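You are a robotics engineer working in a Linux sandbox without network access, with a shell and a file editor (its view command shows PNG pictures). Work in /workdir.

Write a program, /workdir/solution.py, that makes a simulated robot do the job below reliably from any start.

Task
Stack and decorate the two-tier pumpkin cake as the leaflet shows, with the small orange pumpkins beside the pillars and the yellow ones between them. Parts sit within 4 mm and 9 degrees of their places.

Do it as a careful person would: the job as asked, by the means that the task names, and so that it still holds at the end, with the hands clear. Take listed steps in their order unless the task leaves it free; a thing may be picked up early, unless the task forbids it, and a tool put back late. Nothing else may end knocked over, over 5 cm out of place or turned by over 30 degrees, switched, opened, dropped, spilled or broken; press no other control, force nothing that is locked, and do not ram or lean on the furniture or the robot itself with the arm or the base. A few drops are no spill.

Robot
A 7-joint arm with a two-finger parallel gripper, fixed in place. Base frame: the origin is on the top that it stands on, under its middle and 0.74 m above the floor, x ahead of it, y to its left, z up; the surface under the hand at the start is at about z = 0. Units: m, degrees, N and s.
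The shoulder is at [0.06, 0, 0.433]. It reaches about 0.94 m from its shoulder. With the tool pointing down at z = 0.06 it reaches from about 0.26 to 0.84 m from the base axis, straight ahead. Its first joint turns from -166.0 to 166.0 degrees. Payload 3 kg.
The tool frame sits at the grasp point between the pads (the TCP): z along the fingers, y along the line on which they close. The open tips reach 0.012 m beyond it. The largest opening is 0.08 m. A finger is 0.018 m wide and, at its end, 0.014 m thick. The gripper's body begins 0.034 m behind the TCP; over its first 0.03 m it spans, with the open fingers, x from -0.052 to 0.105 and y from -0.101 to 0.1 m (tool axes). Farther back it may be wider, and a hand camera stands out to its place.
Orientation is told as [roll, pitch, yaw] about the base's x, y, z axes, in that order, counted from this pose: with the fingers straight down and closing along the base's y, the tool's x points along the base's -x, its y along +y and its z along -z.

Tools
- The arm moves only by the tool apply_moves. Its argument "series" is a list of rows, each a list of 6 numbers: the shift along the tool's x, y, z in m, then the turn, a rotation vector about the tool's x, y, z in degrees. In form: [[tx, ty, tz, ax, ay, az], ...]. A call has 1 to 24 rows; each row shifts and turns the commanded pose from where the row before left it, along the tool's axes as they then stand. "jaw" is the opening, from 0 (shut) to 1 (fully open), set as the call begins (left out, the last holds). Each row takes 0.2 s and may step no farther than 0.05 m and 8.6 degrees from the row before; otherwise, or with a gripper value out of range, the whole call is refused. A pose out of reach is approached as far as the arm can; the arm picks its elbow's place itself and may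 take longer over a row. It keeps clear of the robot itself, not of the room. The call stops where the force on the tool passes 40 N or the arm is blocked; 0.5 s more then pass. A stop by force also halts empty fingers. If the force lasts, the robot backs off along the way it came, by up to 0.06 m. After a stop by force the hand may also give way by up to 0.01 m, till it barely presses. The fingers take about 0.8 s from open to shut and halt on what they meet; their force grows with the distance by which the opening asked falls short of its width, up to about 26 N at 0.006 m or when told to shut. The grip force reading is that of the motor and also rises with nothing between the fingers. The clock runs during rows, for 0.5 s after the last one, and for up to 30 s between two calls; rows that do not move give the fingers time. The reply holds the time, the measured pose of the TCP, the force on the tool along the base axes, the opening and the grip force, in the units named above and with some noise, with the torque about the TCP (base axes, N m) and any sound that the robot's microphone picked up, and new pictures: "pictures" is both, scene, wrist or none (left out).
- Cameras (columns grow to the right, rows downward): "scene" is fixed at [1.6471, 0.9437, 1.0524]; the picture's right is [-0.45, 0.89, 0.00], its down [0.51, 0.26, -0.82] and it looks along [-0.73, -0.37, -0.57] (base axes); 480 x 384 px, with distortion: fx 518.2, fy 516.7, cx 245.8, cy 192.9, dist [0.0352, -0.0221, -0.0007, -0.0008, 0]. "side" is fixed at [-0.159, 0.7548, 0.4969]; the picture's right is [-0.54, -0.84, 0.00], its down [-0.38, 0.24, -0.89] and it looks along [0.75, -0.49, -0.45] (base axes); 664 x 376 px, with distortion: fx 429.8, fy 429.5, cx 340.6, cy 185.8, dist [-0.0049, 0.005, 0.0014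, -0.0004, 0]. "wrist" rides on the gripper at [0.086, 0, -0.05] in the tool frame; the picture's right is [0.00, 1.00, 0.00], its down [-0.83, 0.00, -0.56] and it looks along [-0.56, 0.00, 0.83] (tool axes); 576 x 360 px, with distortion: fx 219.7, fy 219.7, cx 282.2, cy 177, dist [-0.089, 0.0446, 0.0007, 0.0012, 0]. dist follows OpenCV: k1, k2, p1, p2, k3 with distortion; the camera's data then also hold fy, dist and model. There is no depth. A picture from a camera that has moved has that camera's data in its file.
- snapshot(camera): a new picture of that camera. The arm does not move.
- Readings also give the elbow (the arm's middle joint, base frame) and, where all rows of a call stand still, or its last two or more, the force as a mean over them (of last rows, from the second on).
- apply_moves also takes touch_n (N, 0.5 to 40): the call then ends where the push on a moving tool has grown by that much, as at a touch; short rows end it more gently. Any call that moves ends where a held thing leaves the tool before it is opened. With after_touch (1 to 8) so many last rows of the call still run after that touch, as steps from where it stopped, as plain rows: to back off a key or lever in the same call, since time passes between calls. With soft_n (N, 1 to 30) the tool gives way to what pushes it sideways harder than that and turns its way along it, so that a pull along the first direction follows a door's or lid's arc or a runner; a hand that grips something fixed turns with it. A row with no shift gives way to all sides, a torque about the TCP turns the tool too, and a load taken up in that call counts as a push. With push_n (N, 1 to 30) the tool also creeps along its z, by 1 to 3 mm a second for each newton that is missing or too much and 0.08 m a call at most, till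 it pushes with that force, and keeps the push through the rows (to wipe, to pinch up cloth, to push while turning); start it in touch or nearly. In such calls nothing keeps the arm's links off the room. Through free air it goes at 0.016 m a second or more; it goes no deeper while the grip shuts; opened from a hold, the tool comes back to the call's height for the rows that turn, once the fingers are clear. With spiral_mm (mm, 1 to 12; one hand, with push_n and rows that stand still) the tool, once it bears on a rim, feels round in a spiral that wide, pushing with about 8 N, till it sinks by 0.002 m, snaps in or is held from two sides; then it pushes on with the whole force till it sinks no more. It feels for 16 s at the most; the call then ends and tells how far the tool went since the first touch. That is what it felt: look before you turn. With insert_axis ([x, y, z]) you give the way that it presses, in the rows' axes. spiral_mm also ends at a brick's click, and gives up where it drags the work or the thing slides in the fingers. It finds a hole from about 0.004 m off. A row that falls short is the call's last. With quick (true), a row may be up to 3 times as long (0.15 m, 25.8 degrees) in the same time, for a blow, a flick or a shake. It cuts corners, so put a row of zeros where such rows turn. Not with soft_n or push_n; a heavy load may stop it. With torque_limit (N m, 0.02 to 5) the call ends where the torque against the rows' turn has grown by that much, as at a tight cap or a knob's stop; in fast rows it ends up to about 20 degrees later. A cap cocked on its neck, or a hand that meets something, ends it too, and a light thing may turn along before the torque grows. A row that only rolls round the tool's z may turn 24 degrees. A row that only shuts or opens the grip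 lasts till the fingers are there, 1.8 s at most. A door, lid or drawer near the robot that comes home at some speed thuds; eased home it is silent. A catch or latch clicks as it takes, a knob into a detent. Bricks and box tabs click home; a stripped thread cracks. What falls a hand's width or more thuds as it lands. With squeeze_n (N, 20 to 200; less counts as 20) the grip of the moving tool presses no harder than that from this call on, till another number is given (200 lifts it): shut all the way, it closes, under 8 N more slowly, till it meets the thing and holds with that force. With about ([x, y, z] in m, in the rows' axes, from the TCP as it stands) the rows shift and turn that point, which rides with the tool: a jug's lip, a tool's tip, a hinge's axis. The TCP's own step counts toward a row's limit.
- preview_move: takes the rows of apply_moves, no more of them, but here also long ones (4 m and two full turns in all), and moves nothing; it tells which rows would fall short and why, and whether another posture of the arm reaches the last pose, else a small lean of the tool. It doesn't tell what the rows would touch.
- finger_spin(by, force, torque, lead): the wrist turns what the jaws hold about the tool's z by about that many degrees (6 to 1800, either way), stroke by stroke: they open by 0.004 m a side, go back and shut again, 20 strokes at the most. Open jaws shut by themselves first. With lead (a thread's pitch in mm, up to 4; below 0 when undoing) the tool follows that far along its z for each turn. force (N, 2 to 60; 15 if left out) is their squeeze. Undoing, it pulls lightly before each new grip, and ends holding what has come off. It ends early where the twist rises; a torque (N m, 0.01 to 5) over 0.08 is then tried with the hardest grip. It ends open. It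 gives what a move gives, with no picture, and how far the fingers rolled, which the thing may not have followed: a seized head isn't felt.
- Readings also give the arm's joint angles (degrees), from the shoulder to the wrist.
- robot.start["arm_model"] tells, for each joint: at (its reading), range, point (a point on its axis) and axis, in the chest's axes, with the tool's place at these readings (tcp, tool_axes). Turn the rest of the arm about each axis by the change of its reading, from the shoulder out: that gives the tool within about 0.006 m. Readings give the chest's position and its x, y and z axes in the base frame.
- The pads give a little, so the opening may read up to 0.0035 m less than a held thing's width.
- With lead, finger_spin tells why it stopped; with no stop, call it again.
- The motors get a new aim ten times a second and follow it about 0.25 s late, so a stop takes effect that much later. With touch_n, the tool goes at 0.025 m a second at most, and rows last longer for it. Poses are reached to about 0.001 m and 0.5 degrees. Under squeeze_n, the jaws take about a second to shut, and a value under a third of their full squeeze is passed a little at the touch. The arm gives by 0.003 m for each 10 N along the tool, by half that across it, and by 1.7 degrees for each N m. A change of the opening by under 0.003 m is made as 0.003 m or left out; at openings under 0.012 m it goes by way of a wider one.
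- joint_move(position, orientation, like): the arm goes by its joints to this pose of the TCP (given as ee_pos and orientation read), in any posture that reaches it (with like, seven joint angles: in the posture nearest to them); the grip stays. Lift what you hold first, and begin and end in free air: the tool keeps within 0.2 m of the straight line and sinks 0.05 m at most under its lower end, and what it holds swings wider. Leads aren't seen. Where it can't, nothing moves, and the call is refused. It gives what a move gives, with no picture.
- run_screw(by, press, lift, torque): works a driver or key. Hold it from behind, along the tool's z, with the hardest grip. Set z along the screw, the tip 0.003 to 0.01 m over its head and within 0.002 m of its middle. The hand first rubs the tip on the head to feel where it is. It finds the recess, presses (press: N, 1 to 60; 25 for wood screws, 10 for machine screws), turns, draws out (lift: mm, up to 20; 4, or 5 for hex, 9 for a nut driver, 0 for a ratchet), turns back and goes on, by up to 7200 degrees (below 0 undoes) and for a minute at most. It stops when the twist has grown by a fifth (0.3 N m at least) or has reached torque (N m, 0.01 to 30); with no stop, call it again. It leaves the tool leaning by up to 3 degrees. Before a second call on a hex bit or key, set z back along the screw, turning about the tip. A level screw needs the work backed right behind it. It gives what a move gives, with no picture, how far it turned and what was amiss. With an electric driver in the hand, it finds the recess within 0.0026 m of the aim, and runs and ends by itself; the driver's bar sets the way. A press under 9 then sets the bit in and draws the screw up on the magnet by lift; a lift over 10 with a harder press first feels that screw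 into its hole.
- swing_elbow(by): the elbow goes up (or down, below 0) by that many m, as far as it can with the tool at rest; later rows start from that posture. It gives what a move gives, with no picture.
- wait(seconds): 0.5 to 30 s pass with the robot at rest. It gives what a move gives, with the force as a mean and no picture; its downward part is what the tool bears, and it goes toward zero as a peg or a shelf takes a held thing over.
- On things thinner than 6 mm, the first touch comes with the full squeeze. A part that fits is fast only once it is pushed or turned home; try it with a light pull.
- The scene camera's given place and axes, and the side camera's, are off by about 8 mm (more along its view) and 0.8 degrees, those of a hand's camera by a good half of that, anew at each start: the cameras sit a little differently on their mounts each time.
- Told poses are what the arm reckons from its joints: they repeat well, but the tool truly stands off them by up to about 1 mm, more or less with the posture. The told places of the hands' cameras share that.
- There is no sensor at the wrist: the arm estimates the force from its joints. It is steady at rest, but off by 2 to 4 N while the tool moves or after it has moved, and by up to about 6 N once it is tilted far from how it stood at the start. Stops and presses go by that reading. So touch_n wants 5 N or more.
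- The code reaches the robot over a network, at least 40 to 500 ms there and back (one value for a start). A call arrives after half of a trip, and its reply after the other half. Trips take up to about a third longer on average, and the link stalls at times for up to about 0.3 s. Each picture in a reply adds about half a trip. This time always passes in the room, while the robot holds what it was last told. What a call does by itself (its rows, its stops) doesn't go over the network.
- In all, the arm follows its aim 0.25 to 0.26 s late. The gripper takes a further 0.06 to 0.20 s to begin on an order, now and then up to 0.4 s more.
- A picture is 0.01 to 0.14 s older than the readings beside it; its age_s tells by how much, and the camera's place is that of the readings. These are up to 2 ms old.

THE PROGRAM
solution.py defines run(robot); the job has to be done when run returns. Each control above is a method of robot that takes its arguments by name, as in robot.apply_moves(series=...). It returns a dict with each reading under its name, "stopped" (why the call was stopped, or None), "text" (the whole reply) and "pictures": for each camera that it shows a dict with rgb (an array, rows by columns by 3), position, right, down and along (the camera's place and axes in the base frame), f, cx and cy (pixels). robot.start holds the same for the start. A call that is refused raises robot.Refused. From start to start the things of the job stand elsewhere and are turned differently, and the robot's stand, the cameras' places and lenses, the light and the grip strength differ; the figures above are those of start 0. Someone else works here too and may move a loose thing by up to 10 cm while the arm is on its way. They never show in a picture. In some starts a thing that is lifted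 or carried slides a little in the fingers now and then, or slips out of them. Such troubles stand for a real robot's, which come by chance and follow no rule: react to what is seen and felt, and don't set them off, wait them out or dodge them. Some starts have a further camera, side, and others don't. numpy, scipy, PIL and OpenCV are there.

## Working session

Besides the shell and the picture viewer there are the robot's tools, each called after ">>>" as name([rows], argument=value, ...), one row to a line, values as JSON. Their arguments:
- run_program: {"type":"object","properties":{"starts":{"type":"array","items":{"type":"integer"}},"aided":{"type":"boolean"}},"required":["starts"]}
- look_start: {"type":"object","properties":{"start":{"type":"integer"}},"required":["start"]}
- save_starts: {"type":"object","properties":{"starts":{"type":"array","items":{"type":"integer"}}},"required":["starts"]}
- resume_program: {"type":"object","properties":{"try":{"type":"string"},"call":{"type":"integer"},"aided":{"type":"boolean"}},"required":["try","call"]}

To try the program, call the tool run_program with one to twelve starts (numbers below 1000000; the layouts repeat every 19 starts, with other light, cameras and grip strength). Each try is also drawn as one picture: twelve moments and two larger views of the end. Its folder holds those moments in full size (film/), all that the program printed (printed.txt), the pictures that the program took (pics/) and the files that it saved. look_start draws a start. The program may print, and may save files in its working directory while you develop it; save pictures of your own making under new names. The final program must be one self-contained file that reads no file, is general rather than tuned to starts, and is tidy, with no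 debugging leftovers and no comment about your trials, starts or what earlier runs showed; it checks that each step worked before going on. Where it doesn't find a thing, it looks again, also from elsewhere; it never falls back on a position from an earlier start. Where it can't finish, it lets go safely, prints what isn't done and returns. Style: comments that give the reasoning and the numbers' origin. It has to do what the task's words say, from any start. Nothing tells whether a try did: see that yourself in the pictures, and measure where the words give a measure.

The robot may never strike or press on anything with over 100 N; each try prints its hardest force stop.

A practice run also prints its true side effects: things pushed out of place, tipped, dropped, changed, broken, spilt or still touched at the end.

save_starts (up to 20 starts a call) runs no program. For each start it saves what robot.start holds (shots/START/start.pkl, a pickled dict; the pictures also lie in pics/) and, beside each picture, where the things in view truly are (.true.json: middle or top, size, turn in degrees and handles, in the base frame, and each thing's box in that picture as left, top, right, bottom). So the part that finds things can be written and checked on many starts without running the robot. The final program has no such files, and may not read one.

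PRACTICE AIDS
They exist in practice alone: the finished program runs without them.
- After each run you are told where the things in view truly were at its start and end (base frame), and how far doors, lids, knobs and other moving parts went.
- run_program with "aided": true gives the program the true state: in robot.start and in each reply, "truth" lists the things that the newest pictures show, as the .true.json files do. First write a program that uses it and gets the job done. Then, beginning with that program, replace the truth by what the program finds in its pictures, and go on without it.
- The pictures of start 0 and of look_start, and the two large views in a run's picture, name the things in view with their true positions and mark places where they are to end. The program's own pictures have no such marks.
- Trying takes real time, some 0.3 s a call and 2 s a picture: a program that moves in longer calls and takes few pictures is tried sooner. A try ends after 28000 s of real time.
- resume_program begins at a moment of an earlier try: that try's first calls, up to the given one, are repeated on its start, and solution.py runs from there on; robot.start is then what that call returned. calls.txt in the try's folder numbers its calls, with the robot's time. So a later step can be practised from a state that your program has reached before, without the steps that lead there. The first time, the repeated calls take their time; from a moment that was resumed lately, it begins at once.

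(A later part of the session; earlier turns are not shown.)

View /workdir/dev/all_scene.png

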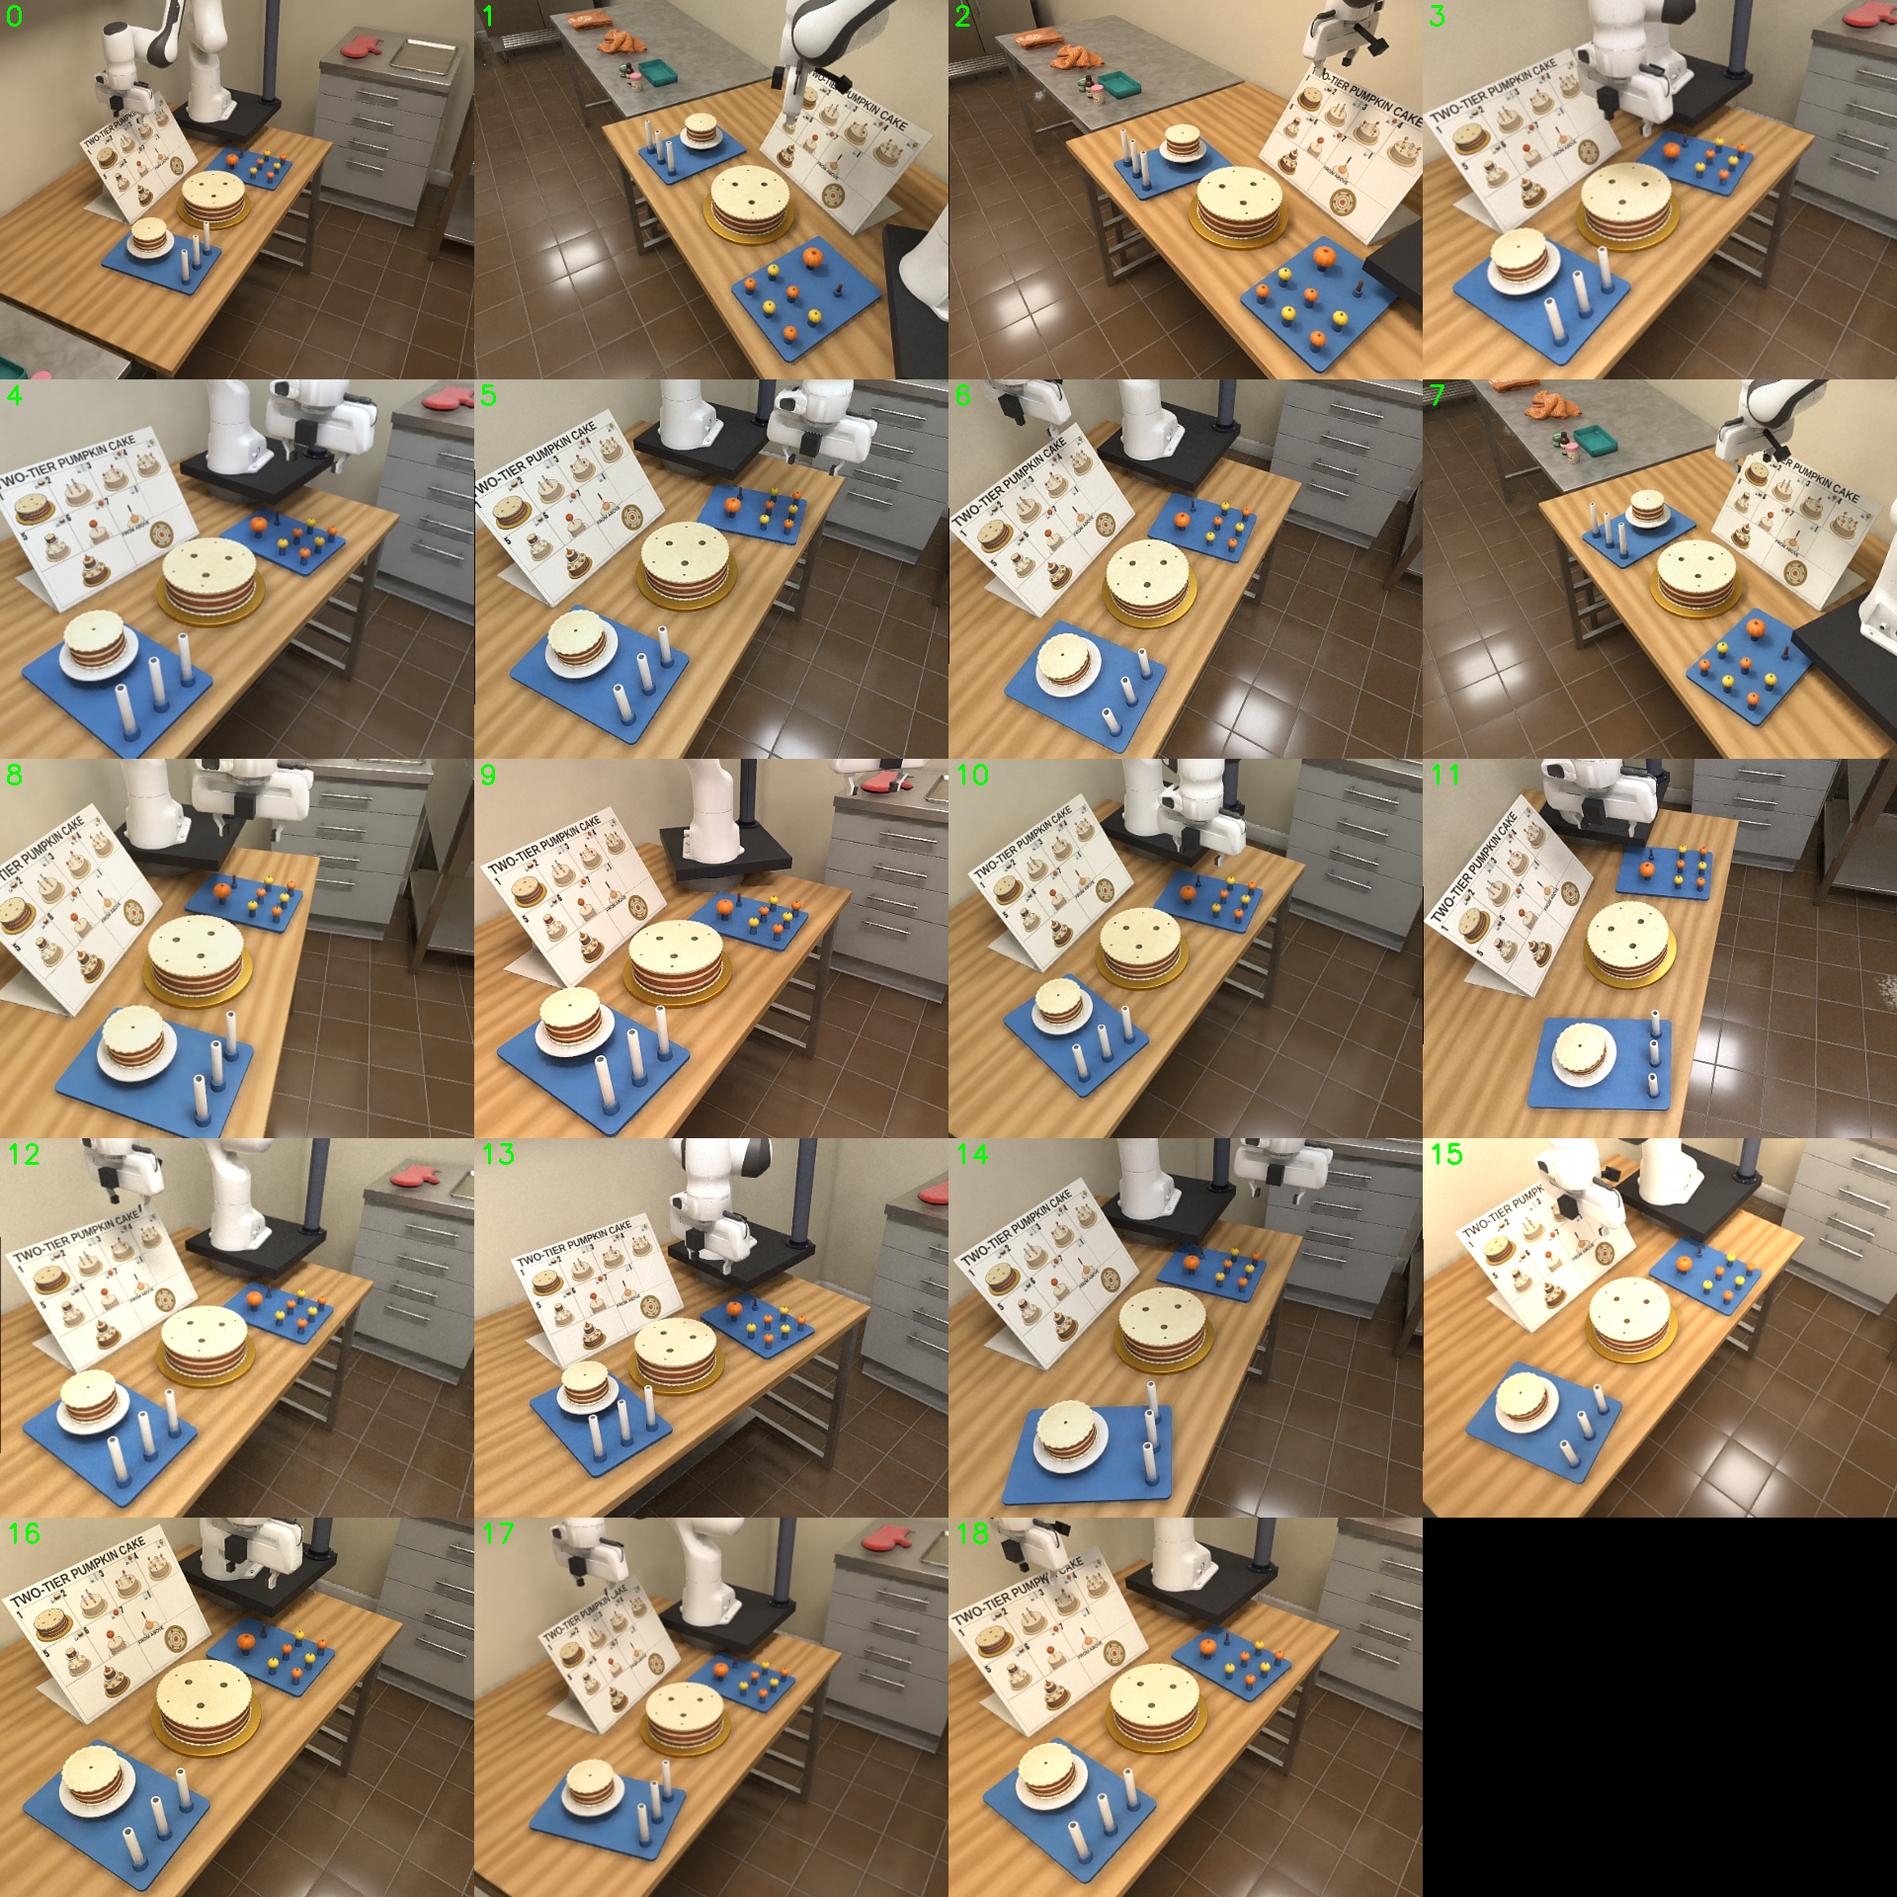

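View /workdir/dev/all_side.png

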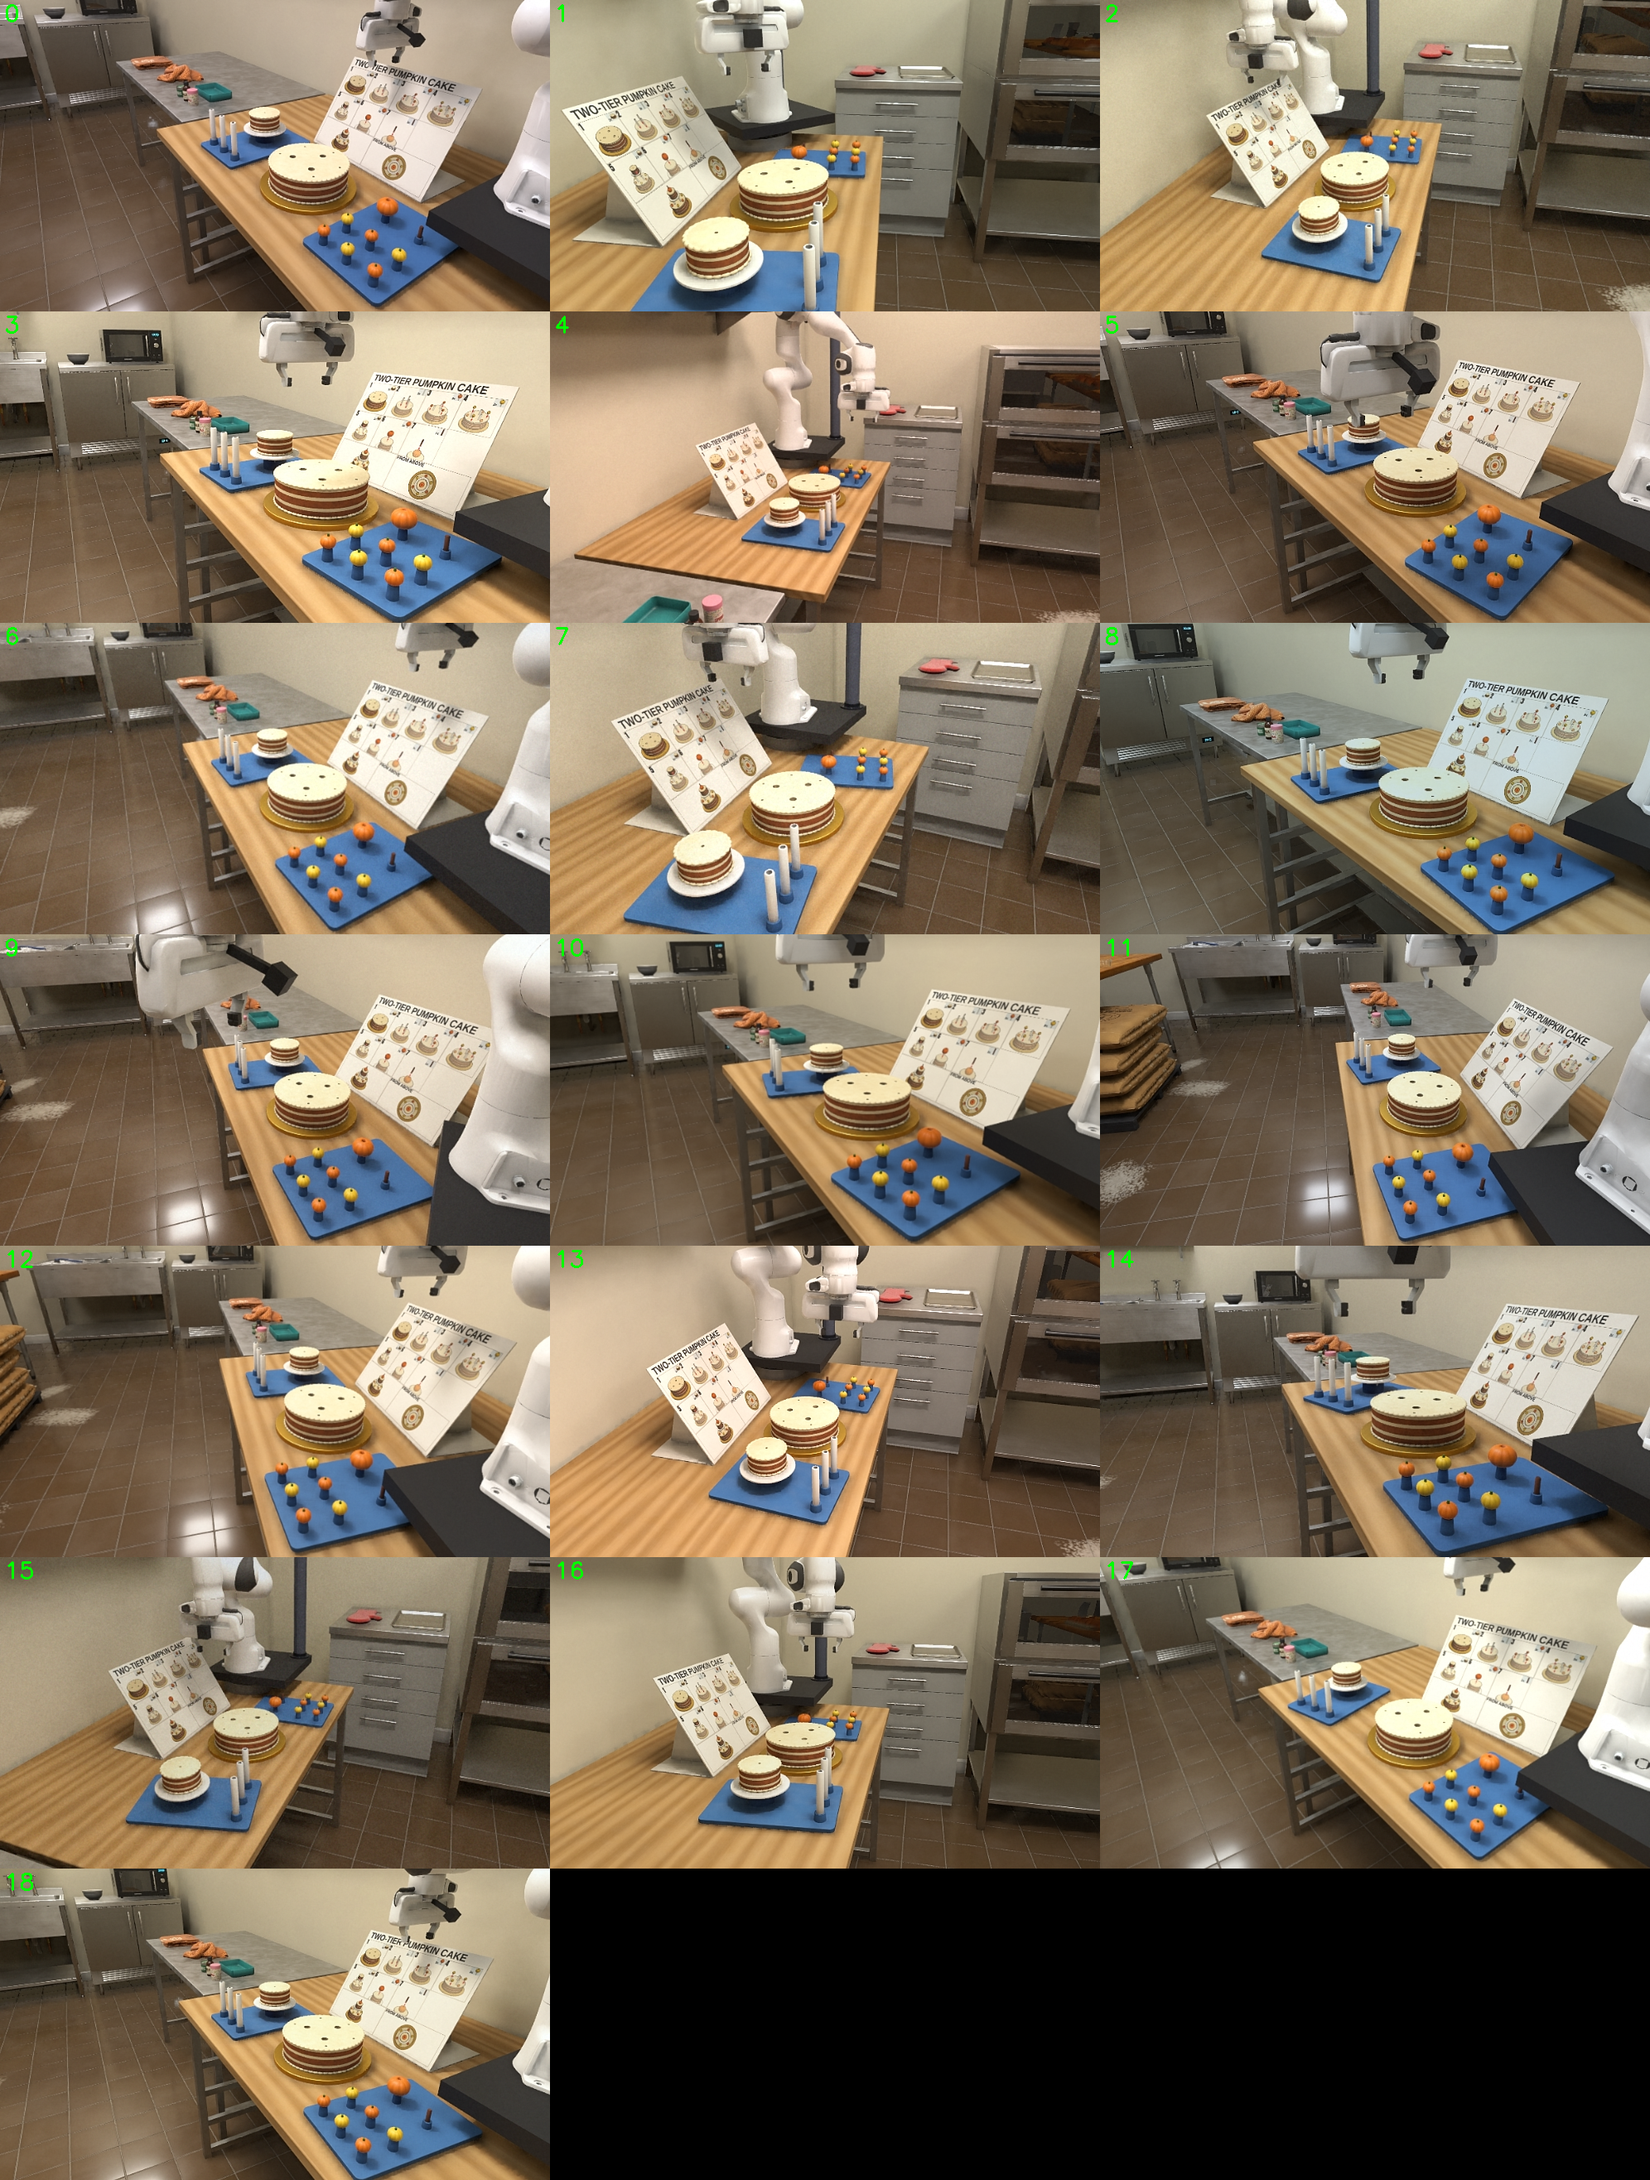

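```bash
cd /workdir; cat > dev/lib0.py <<'EOF'
import numpy as np, cv2, pickle
from scipy.spatial.transform import Rotation as Rot
R0=np.diag([-1.,1,-1])
def rot(rpy): return Rot.from_euler('xyz',rpy,degrees=True).as_matrix()@R0
def rpy(R): return Rot.from_matrix(R@R0).as_euler('xyz',degrees=True)
def tool(yaw,lean=0,roll=0):
    # lean>0: fingers point forward (along yaw); roll about the forward axis
    return Rot.from_euler('z',yaw,degrees=True).as_matrix()@Rot.from_euler('y',-lean,degrees=True).as_matrix()@Rot.from_euler('x',roll,degrees=True).as_matrix()@R0
CAM=np.array([0.086,0,-0.05]); ALONG=np.array([-0.563,0,0.826])
class Arm:
    def __init__(s,robot):
        s.robot=robot; s.r=robot.start; s.n=0; s.log=[]
    @property
    def p(s): return np.array(s.r['ee_pos'])
    @property
    def R(s): return rot(s.r['orientation'])
    def rows(s,p,R,step=0.04,turn=8.0):
        p0,Ra=s.p,s.R
        rv=Rot.from_matrix(Ra.T@R).as_rotvec()
        n=int(max(1,np.ceil(np.linalg.norm(p-p0)/step),np.ceil(np.degrees(np.linalg.norm(rv))/turn)))
        out=[]
        for i in range(n):
            Ri=Ra@Rot.from_rotvec(rv*i/n).as_matrix()
            out.append([*(Ri.T@(p-p0)/n),*np.degrees(rv/n)])
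        return [[float(x) for x in r] for r in out]
    def go(s,p,R=None,step=0.04,turn=8.0,**kw):
        p=np.array(p,float); R=s.R if R is None else R
        rows=s.rows(p,R,step,turn)
        for i in range(0,len(rows),24):
            s.r=s.robot.apply_moves(series=rows[i:i+24],**kw)
            if s.r['stopped']: break
        print('go',np.round(p,4),'err mm',np.round((s.p-p)*1000,1),'deg',np.round(np.degrees(Rot.from_matrix(s.R@R.T).as_rotvec()),1),'F',s.r['contact_force'],'M',s.r['moment'],'w',s.r['grip_width'],s.r['grip_force'],'q',s.r['joint angles'],'t',s.r['clock'],s.r['stopped'])
        return s.r
    def snap(s,cam='wrist',tag=''):
        r=s.robot.snapshot(camera=cam)
        pic=r['pictures'][cam]
        d=dict(pic); d['ee_pos']=s.p; d['R']=s.R; d['truth']=r.get('truth'); d['w']=s.r['grip_width']
        pickle.dump(d,open(f's{s.n:03d}_{tag}.pkl','wb'))
        cv2.imwrite(f's{s.n:03d}_{tag}.png',pic['rgb'][...,::-1])
        s.n+=1
        return pic
    def view(s,target,R,d,tag='',**kw):
        s.go(np.array(target)-R@ALONG*d-R@CAM,R,**kw)
        return s.snap('wrist',tag)
EOF
cat dev/lib0.py > solution.py; cat >> solution.py <<'EOF'
def run(robot):
    a=Arm(robot)
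    print(robot.start.get('truth'))
    a.go(a.p+[0,0,0.08]); print(a.r['text'])
    a.go([0.465,0.2,0.37],tool(-70))
    R=tool(-90,20)
    # leaflet plane
    for v,(y,z) in enumerate(((-0.04,0.18),(0.0,0.115))):
        for x in ((0.60,0.51,0.42,0.33) if v==0 else (0.36,0.42,0.51,0.60)):
            a.view([x,y,z],R,0.17,f'leaf{v}')
    a.view([0.465,-0.01,0.13],R,0.27,'leafall')
    R=tool(-90,0)
    a.view([0.55,0.045,0.05],R,0.19,'leaf2')
    a.view([0.42,0.045,0.05],R,0.19,'leaf2')
    a.go([0.465,0.2,0.3],tool(0))
    a.view([0.465,0.255,0.078],tool(0,-30),0.2,'cake')
    a.go([0.55,0.25,0.25],tool(0))
    a.view([0.757,0.209,0.073],tool(0,0),0.2,'tier')
    a.view([0.757,0.209,0.06],tool(0,30),0.2,'tier')
    a.go([0.6,0.3,0.25],tool(0,20))
    a.view([0.749,0.358,0.1],tool(0,0),0.2,'pillars')
    a.go([0.4,0.35,0.3],tool(60))
    a.view([0.2,0.3,0.04],tool(90,0),0.25,'deco')
    print(a.r['text'])
EOF
```

```text
(no output)
```

>>> run_program(starts=[0], aided=true)

```text
start 0: the program ran to its end; ended at 42 s after 38 calls; force stops 0; side effects: none; picture: runs/003_start0/film.png
truly, at the start (base frame, m): cake pillar middle [0.684, 0.355, 0.07], turned -177.0 degrees; cake pillar middle [0.749, 0.358, 0.07], turned -177.0 degrees; cake pillar middle [0.814, 0.362, 0.07], turned -177.0 degrees; small sugar pumpkin middle [0.262, 0.37, 0.036], turned -178.0 degrees; small sugar pumpkin middle [0.198, 0.368, 0.036], turned -178.0 degrees; small sugar pumpkin middle [0.2, 0.303, 0.036], turned -178.0 degrees; small sugar pumpkin middle [0.265, 0.305, 0.036], turned -178.0 degrees; small sugar pumpkin middle [0.133, 0.365, 0.036], turned -178.0 degrees; small sugar pumpkin middle [0.135, 0.3, 0.036], turned -178.0 degrees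; small cake tier middle [0.757, 0.209, 0.073], turned -177.0 degrees; large sugar pumpkin middle [0.244, 0.21, 0.041], turned -178.0 degrees; cinnamon stick middle [0.159, 0.206, 0.032], turned -178.0 degrees; cake leaflet middle [0.465, -0.025, 0.133], turned 180.0 degrees; large cake tier middle [0.465, 0.255, 0.039], turned -180.0 degrees
truly, at the end (base frame, m): cake pillar middle [0.684, 0.355, 0.07], turned -177.0 degrees; cake pillar middle [0.749, 0.358, 0.07], turned -177.0 degrees; cake pillar middle [0.814, 0.362, 0.07], turned -177.0 degrees; small sugar pumpkin middle [0.262, 0.37, 0.036], turned -178.0 degrees; small sugar pumpkin middle [0.198, 0.368, 0.036], turned -178.0 degrees; small sugar pumpkin middle [0.2, 0.303, 0.036], turned -178.0 degrees; small sugar pumpkin middle [0.265, 0.305, 0.036], turned -178.0 degrees; small sugar pumpkin middle [0.133, 0.365, 0.036], turned -178.0 degrees; small sugar pumpkin middle [0.135, 0.3, 0.036], turned -178.0 degrees; small cake tier middle [0.757, 0.209, 0.073], turned -177.0 degrees; large sugar pumpkin middle [0.244, 0.21, 0.041], turned -178.0 degrees; cinnamon stick middle [0.159, 0.206, 0.032], turned -178.0 degrees; decoration board middle [0.202, 0.258, 0.017], turned -178.0 degrees; large cake tier middle [0.465, 0.255, 0.039], turned -180.0 degrees; cake leaflet middle [0.465, -0.025, 0.133], turned 180.0 degrees
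5] t 20.8 None
go [0.42   0.066  0.1569] err mm [ 0.   0.1 -0.1] deg [-0.1 -0.2  0.1] F [1.3, -1.2, 0.9] M [0.23, 0.2, 0.03] w 0.0799 0.0 q [-93.7, -28.0, 118.9, 154.9, 67.6, 26.2, 52.8] t 22.6 None
go [0.465 0.2   0.3  ] err mm [ 1.  -0.3 -0.1] deg [ 0.   0.2 -0.2] F [0.3, -0.5, 0.8] M [-0.13, 0.13, -0.19] w 0.0799 0.0 q [-49.7, -16.6, 77.2, 144.2, 24.5, 42.4, 8.6] t 26.0 None
go [0.4996 0.255  0.1911] err mm [ 0.2  0.6 -0.5] deg [-0.   0.2  0.1] F [0.6, -1.0, 2.2] M [-0.09, -0.07, 0.05] w 0.0799 0.1 q [-111.1, -41.0, 133.0, 111.3, 40.8, 76.4, -1.2] t 27.9 None
go [0.55 0.25 0.25] err mm [-0.2 -1.1  0.9] deg [ 0.2 -0.  -0.1] F [0.2, 0.9, 0.4] M [-0.18, 0.18, -0.08] w 0.0799 0.0 q [-94.4, -30.4, 120.7, 125.3, 38.3, 44.8, 1.0] t 29.6 None
go [0.7304 0.209  0.1882] err mm [0.2 0.6 0.1] deg [-0.   0.1  0.1] F [0.6, -0.7, 0.7] M [0.22, 0.24, -0.17] w 0.0799 0.0 q [-127.7, -56.4, 134.8, 86.6, 45.2, 56.6, -6.1] t 31.3 None
go [0.6764 0.209  0.1465] err mm [-0.1  0.   0.7] deg [-0.1 -0.3 -0.5] F [2.2, -0.7, 0.0] M [0.24, 0.38, -0.14] w 0.0799 0.1 q [-122.3, -50.3, 149.2, 109.7, 78.8, 3.4, -35.9] t 33.1 None
go [0.6  0.3  0.25] err mm [-0.7 -0.4 -1.1] deg [-0.3  0.1  0.2] F [1.6, -0.8, 1.8] M [0.1, 0.17, -0.05] w 0.0799 0.0 q [-89.1, -43.0, 120.5, 121.1, 53.4, 27.7, -2.5] t 35.0 None
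go [0.7224 0.358  0.2152] err mm [-0.2  0.2  1.2] deg [ 0.   0.1 -0.1] F [-1.1, -0.3, 1.6] M [-0.08, 0.01, 0.01] w 0.0799 0.1 q [-121.4, -64.0, 130.9, 69.0, 47.7, 67.0, 8.5] t 36.5 None
go [0.4  0.35 0.3 ] err mm [-0.1 -1.6 -1.7] deg [ 0.5 -0.4  0.4] F [1.3, -0.6, 0.9] M [-0.01, 0.24, 0.02] w 0.0799 0.1 q [-55.9, -5.1, 101.9, 139.3, 8.0, 39.4, -20.5] t 39.4 None
go [0.2    0.2452 0.1965] err mm [75.1 39.4 39. ] deg [  0.1  -0.2 -11.1] F [1.7, -0.3, 1.5] M [0.12, 0.31, -0.03] w 0.0799 0.0 q [-69.7, 16.8, 115.0, 162.5, -33.3, 28.6, -2.8] t 41.2 stopped in row 6: the arm was blocked; the commanded pose is now the measured one
clock: 41.2
ee_pos: [0.2751, 0.2846, 0.2355]
orientation: [-0.2, -0.1, 78.9]
contact_force: [1.7, -0.3, 1.5]
moment: [0.12, 0.31, -0.03]
grip_width: 0.0799
grip_force: 0.0
joint angles: [-69.7, 16.8, 115.0, 162.5, -33.3, 28.6, -2.8]
elbow: [0.15, -0.0281, 0.746]
joints allow a turn about the tool's z of: [140.0, -230.0]
the forearm leant on something, up to 24 N
chest position: [-0.0001, 0.0, 0.433]
chest axes: [[1.0, 0.0, 0.0], [0.0, 1.0, -0.0002], [0.0, 0.0002, 1.0]]
stops so far: 1
stopped in row 6: the arm was blocked; the commanded pose is now the measured one
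```

```bash
cd /workdir; ls runs/003_start0 runs/003_start0/*/; cat runs/003_start0/printed.txt | cut -c1-260 | head -40; head -20 runs/003_start0/calls.txt
```

```text
runs/003_start0:
calls.txt
film
film.png
pics
printed.txt
s000_leaf0.pkl
s000_leaf0.png
s001_leaf0.pkl
s001_leaf0.png
s002_leaf0.pkl
s002_leaf0.png
s003_leaf0.pkl
s003_leaf0.png
s004_leaf1.pkl
s004_leaf1.png
s005_leaf1.pkl
s005_leaf1.png
s006_leaf1.pkl
s006_leaf1.png
s007_leaf1.pkl
s007_leaf1.png
s008_leafall.pkl
s008_leafall.png
s009_leaf2.pkl
s009_leaf2.png
s010_leaf2.pkl
s010_leaf2.png
s011_cake.pkl
s011_cake.png
s012_tier.pkl
s012_tier.png
s013_tier.pkl
s013_tier.png
s014_pillars.pkl
s014_pillars.png
s015_deco.pkl
s015_deco.png
solution.py

runs/003_start0/film/:
00_0s.png
01_6s.png
02_6s.png
03_11s.png
04_17s.png
05_23s.png
06_23s.png
07_28s.png
08_33s.png
09_39s.png
10_39s.png
11_42s.png

runs/003_start0/pics/:
000_scene.json
000_scene.png
000_side.json
000_side.png
000_wrist.json
000_wrist.png
005_wrist.json
005_wrist.png
007_wrist.json
007_wrist.png
009_wrist.json
009_wrist.png
011_wrist.json
011_wrist.png
014_wrist.json
014_wrist.png
016_wrist.json
016_wrist.png
018_wrist.json
018_wrist.png
021_wrist.json
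021_wrist.png
023_wrist.json
023_wrist.png
025_wrist.json
025_wrist.png
028_wrist.json
028_wrist.png
032_wrist.json
032_wrist.png
035_wrist.json
035_wrist.png
038_wrist.json
038_wrist.png
041_wrist.json
041_wrist.png
045_wrist.json
045_wrist.png
[{'name': 'cake pillar', 'centre': [0.684, 0.355, 0.07], 'size': [0.016, 0.016, 0.115], 'yaw': -177.0, 'tilt': 0, 'foot_top_z': [0.012, 0.127]}, {'name': 'cake pillar', 'centre': [0.749, 0.358, 0.07], 'size': [0.016, 0.016, 0.115], 'yaw': -177.0, 'tilt': 0, 'f
go [ 0.5078 -0.0248  0.3707] err mm [-0.2  0.2  0.5] deg [0. 0. 0.] F [0.3, -0.4, 1.0] M [-0.02, -0.01, -0.17] w 0.0799 0.0 q [-36.2, -14.9, 32.6, 142.1, 10.3, 50.9, -11.1] t 1.3 None
clock: 1.3
ee_pos: [0.5076, -0.0246, 0.3712]
orientation: [0.0, -0.1, 0.1]
contact_force: [0.3, -0.4, 1.0]
moment: [-0.02, -0.01, -0.17]
grip_width: 0.0799
grip_force: 0.0
joint angles: [-36.2, -14.9, 32.6, 142.1, 10.3, 50.9, -11.1]
elbow: [0.0751, 0.044, 0.756]
joints allow a turn about the tool's z of: [160.0, -200.0]
chest position: [-0.0001, -0.0001, 0.433]
chest axes: [[1.0, 0.0, 0.0], [0.0, 1.0, 0.0], [0.0, 0.0, 1.0]]
go [0.465 0.2   0.37 ] err mm [-0.5 -0.3 -0.3] deg [-0.1 -0.3 -0.1] F [0.8, 0.6, 2.0] M [0.01, 0.07, -0.07] w 0.0799 0.2 q [-36.7, -24.8, 61.3, 140.6, 26.6, 54.8, 76.4] t 3.9 None
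go [0.6    0.     0.2616] err mm [-0.1  0.3 -1.4] deg [0.1 0.4 0.2] F [0.7, 0.4, 2.9] M [-0.01, 0.21, -0.07] w 0.0799 0.0 q [-111.4, -33.0, 115.5, 127.8, 15.1, 40.8, 85.5] t 6.1 None
go [0.51   0.     0.2616] err mm [-0.6  0.7 -0.2] deg [0.2 0.1 0.2] F [1.3, -1.0, 1.4] M [0.25, 0.23, -0.05] w 0.0799 0.0 q [-87.6, -24.6, 96.1, 145.9, 8.7, 34.7, 91.0] t 7.7 None
go [0.42   0.     0.2616] err mm [0.4 0.8 0.1] deg [-0.1 -0.3 -0.3] F [1.1, -1.9, 0.9] M [0.15, 0.35, 0.0] w 0.0799 0.0 q [-57.2, -29.3, 72.4, 161.6, 14.9, 33.1, 89.2] t 9.3 None
go [0.33   0.     0.2616] err mm [ 2.8 -0.9  0.2] deg [-0.4 -0.1  0.2] F [2.1, 0.2, 1.3] M [0.02, 0.47, -0.12] w 0.0799 0.2 q [-40.6, -54.2, 73.9, 173.9, 46.6, 46.8, 70.9] t 10.9 None
go [0.36   0.04   0.1966] err mm [0.3 1.3 0.5] deg [ 0.4  0.3 -0. ] F [0.4, -1.6, 1.5] M [0.09, 0.15, 0.09] w 0.0799 0.0 q [-58.1, -42.9, 97.1, 166.0, 53.3, 34.3, 75.0] t 12.5 None
go [0.42   0.04   0.1966] err mm [ 0.2 -0.8 -0. ] deg [-0.   0.3 -0. ] F [-0.4, -0.8, 2.2] M [0.07, 0.03, 0.05] w 0.0799 0.0 q [-73.0, -44.4, 102.8, 156.4, 50.0, 34.8, 73.0] t 13.9 None
go [0.51   0.04   0.1966] err mm [-0.4 -0.2  0.9] deg [-0.3 -0.2 -0.1] F [0.5, -1.4, 0.6] M [0.0, 0.23, -0.17] w 0.0799 0.0 q [-89.6, -49.0, 109.1, 141.2, 46.7, 38.5, 72.3] t 15.5 None
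go [0.6    0.04   0.1966] err mm [ 0.2 -0.  -0.3] deg [ 0.1 -0.  -0.1] F [0.3, -2.0, 1.3] M [0.1, 0.14, -0.1] w 0.0799 0.0 q [-104.4, -54.8, 114.1, 123.9, 44.7, 44.6, 72.6] t 17.1 None
go [0.465  0.1112 0.27  ] err mm [-0.7 -0.9 -0.1] deg [ 0.3 -0.4  0. ] F [1.0, -2.0, 0.3] M [0.14, 0.22, -0.24] w 0.0799 0.0 q [-64.5, -48.3, 90.7, 145.6, 40.1, 50.9, 82.3] t 19.0 None
go [0.55   0.066  0.1569] err mm [-0.5  0.   0.1] deg [-0.2  0.2  0.2] F [1.2, -1.4, 2.3] M [0.18, 0.06, -0.03] w 0.0799 0.0 q [-110.4, -41.9, 123.8, 132.4, 61.3, 39.1, 56.5] t 20.8 None
go [0.42   0.066  0.1569] err mm [ 0.   0.1 -0.1] deg [-0.1 -0.2  0.1] F [1.3, -1.2, 0.9] M [0.23, 0.2, 0.03] w 0.0799 0.0 q [-93.7, -28.0, 118.9, 154.9, 67.6, 26.2, 52.8] t 22.6 None
go [0.465 0.2   0.3  ] err mm [ 1.  -0.3 -0.1] deg [ 0.   0.2 -0.2] F [0.3, -0.5, 0.8] M [-0.13, 0.13, -0.19] w 0.0799 0.0 q [-49.7, -16.6, 77.2, 144.2, 24.5, 42.4, 8.6] t 26.0 None
go [0.4996 0.255  0.1911] err mm [ 0.2  0.6 -0.5] deg [-0.   0.2  0.1] F [0.6, -1.0, 2.2] M [-0.09, -0.07, 0.05] w 0.0799 0.1 q [-111.1, -41.0, 133.0, 111.3, 40.8, 76.4, -1.2] t 27.9 None
go [0.55 0.25 0.25] err mm [-0.2 -1.1  0.9] deg [ 0.2 -0.  -0.1] F [0.2, 0.9, 0.4] M [-0.18, 0.18, -0.08] w 0.0799 0.0 q [-94.4, -30.4, 120.7, 125.3, 38.3, 44.8, 1.0] t 29.6 None
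go [0.7304 0.209  0.1882] err mm [0.2 0.6 0.1] deg [-0.   0.1  0.1] F [0.6, -0.7, 0.7] M [0.22, 0.24, -0.17] w 0.0799 0.0 q [-127.7, -56.4, 134.8, 86.6, 45.2, 56.6, -6.1] t 31.3 None
go [0.6764 0.209  0.1465] err mm [-0.1  0.   0.7] deg [-0.1 -0.3 -0.5] F [2.2, -0.7, 0.0] M [0.24, 0.38, -0.14] w 0.0799 0.1 q [-122.3, -50.3, 149.2, 109.7, 78.8, 3.4, -35.9] t 33.1 None
go [0.6  0.3  0.25] err mm [-0.7 -0.4 -1.1] deg [-0.3  0.1  0.2] F [1.6, -0.8, 1.8] M [0.1, 0.17, -0.05] w 0.0799 0.0 q [-89.1, -43.0, 120.5, 121.1, 53.4, 27.7, -2.5] t 35.0 None
go [0.7224 0.358  0.2152] err mm [-0.2  0.2  1.2] deg [ 0.   0.1 -0.1] F [-1.1, -0.3, 1.6] M [-0.08, 0.01, 0.01] w 0.0799 0.1 q [-121.4, -64.0, 130.9, 69.0, 47.7, 67.0, 8.5] t 36.5 None
go [0.4  0.35 0.3 ] err mm [-0.1 -1.6 -1.7] deg [ 0.5 -0.4  0.4] F [1.3, -0.6, 0.9] M [-0.01, 0.24, 0.02] w 0.0799 0.1 q [-55.9, -5.1, 101.9, 139.3, 8.0, 39.4, -20.5] t 39.4 None
go [0.2    0.2452 0.1965] err mm [75.1 39.4 39. ] deg [  0.1  -0.2 -11.1] F [1.7, -0.3, 1.5] M [0.12, 0.31, -0.03] w 0.0799 0.0 q [-69.7, 16.8, 115.0, 162.5, -33.3, 28.6, -2.8] t 41.2 stopped in row 6: the arm was blocked; the commanded pose is now the measure
clock: 41.2
ee_pos: [0.2751, 0.2846, 0.2355]
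orientation: [-0.2, -0.1, 78.9]
contact_force: [1.7, -0.3, 1.5]
moment: [0.12, 0.31, -0.03]
1 1.3 s apply_moves
2 3.9 s apply_moves
3 6.1 s apply_moves
4 6.3 s snapshot
5 7.7 s apply_moves
6 7.8 s snapshot
7 9.3 s apply_moves
8 9.4 s snapshot
9 10.9 s apply_moves
10 11.1 s snapshot
11 12.5 s apply_moves
12 12.7 s snapshot
13 13.9 s apply_moves
14 14.1 s snapshot
15 15.5 s apply_moves
16 15.7 s snapshot
17 17.1 s apply_moves
18 17.2 s snapshot
19 19.0 s apply_moves
20 19.2 s snapshot
```

View /workdir/runs/003_start0/film.png

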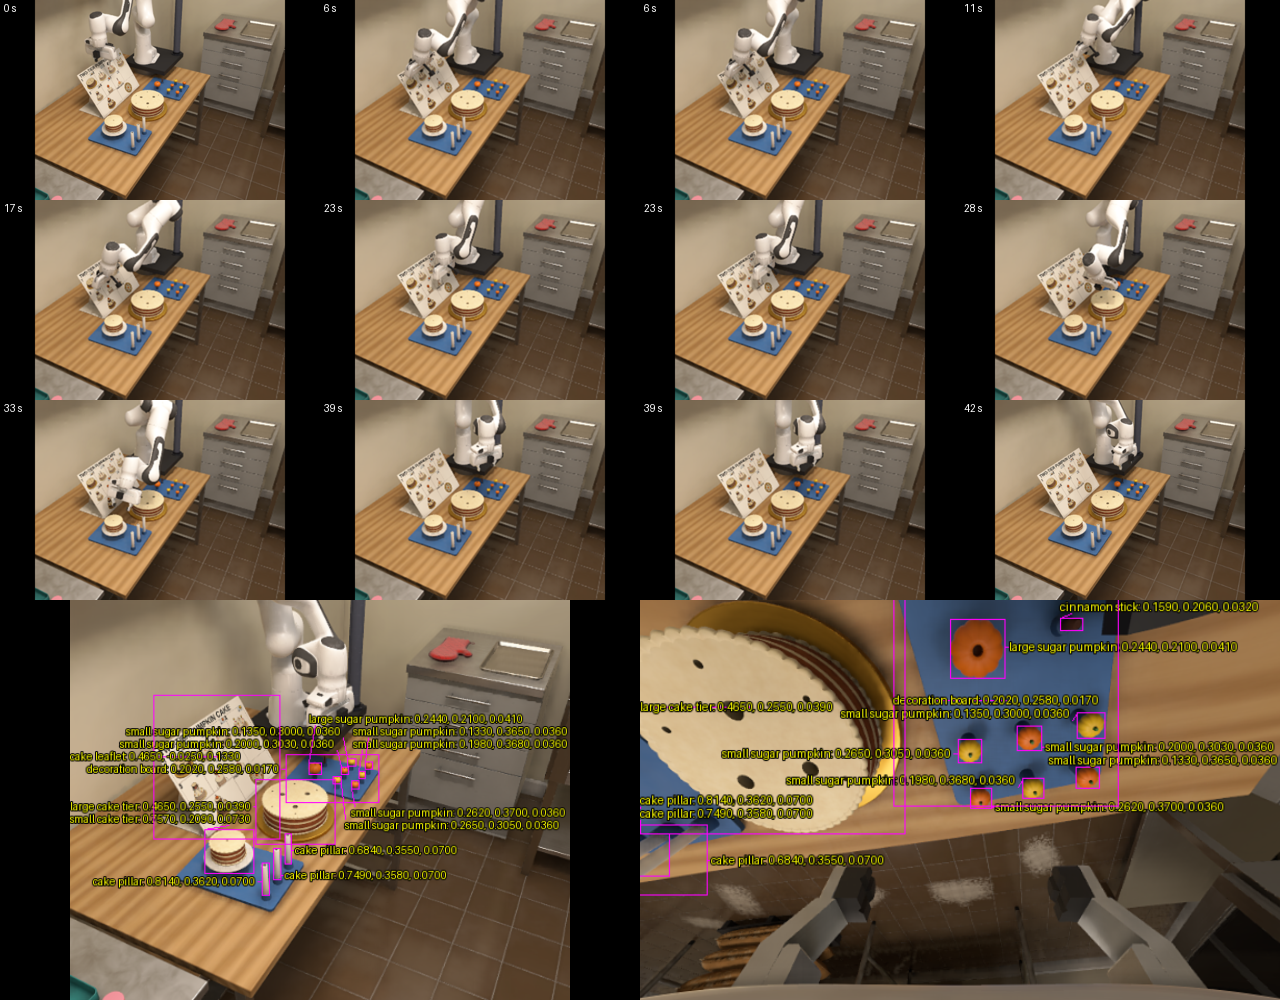

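```bash
cd /workdir; cat > dev/rect.py <<'EOF'
import pickle,glob,cv2,numpy as np
def project(pic,P):
    d=np.asarray(P)-pic['position']
    z=d@pic['along']; x=d@pic['right']/z; y=d@pic['down']/z
    k1,k2,p1,p2,k3=pic['dist']; r2=x*x+y*y; k=1+k1*r2+k2*r2**2+k3*r2**3
    return np.stack([pic['f']*(x*k+2*p1*x*y+p2*(r2+2*x*x))+pic['cx'],pic['fy']*(y*k+p1*(r2+2*y*y)+2*p2*x*y)+pic['cy']],-1)
EOF
python3 -c "
import cv2,glob,numpy as np
fs=sorted(glob.glob('runs/003_start0/s0*.png'))
ims=[cv2.imread(f)[::-1,::-1] for f in fs]
cv2.imwrite('dev/a.png',cv2.resize(ims[8],None,fx=2.5,fy=2.5,interpolation=cv2.INTER_CUBIC))
c=[cv2.resize(i[60:330,120:470],None,fx=2.4,fy=2.4,interpolation=cv2.INTER_CUBIC) for i in ims]
cv2.imwrite('dev/b.png',np.vstack([np.hstack(c[0:2]),np.hstack(c[2:4])]))
cv2.imwrite('dev/c.png',np.vstack([np.hstack([c[7],c[6]]),np.hstack(c[9:11])]))
"
```

```text
(no output)
```

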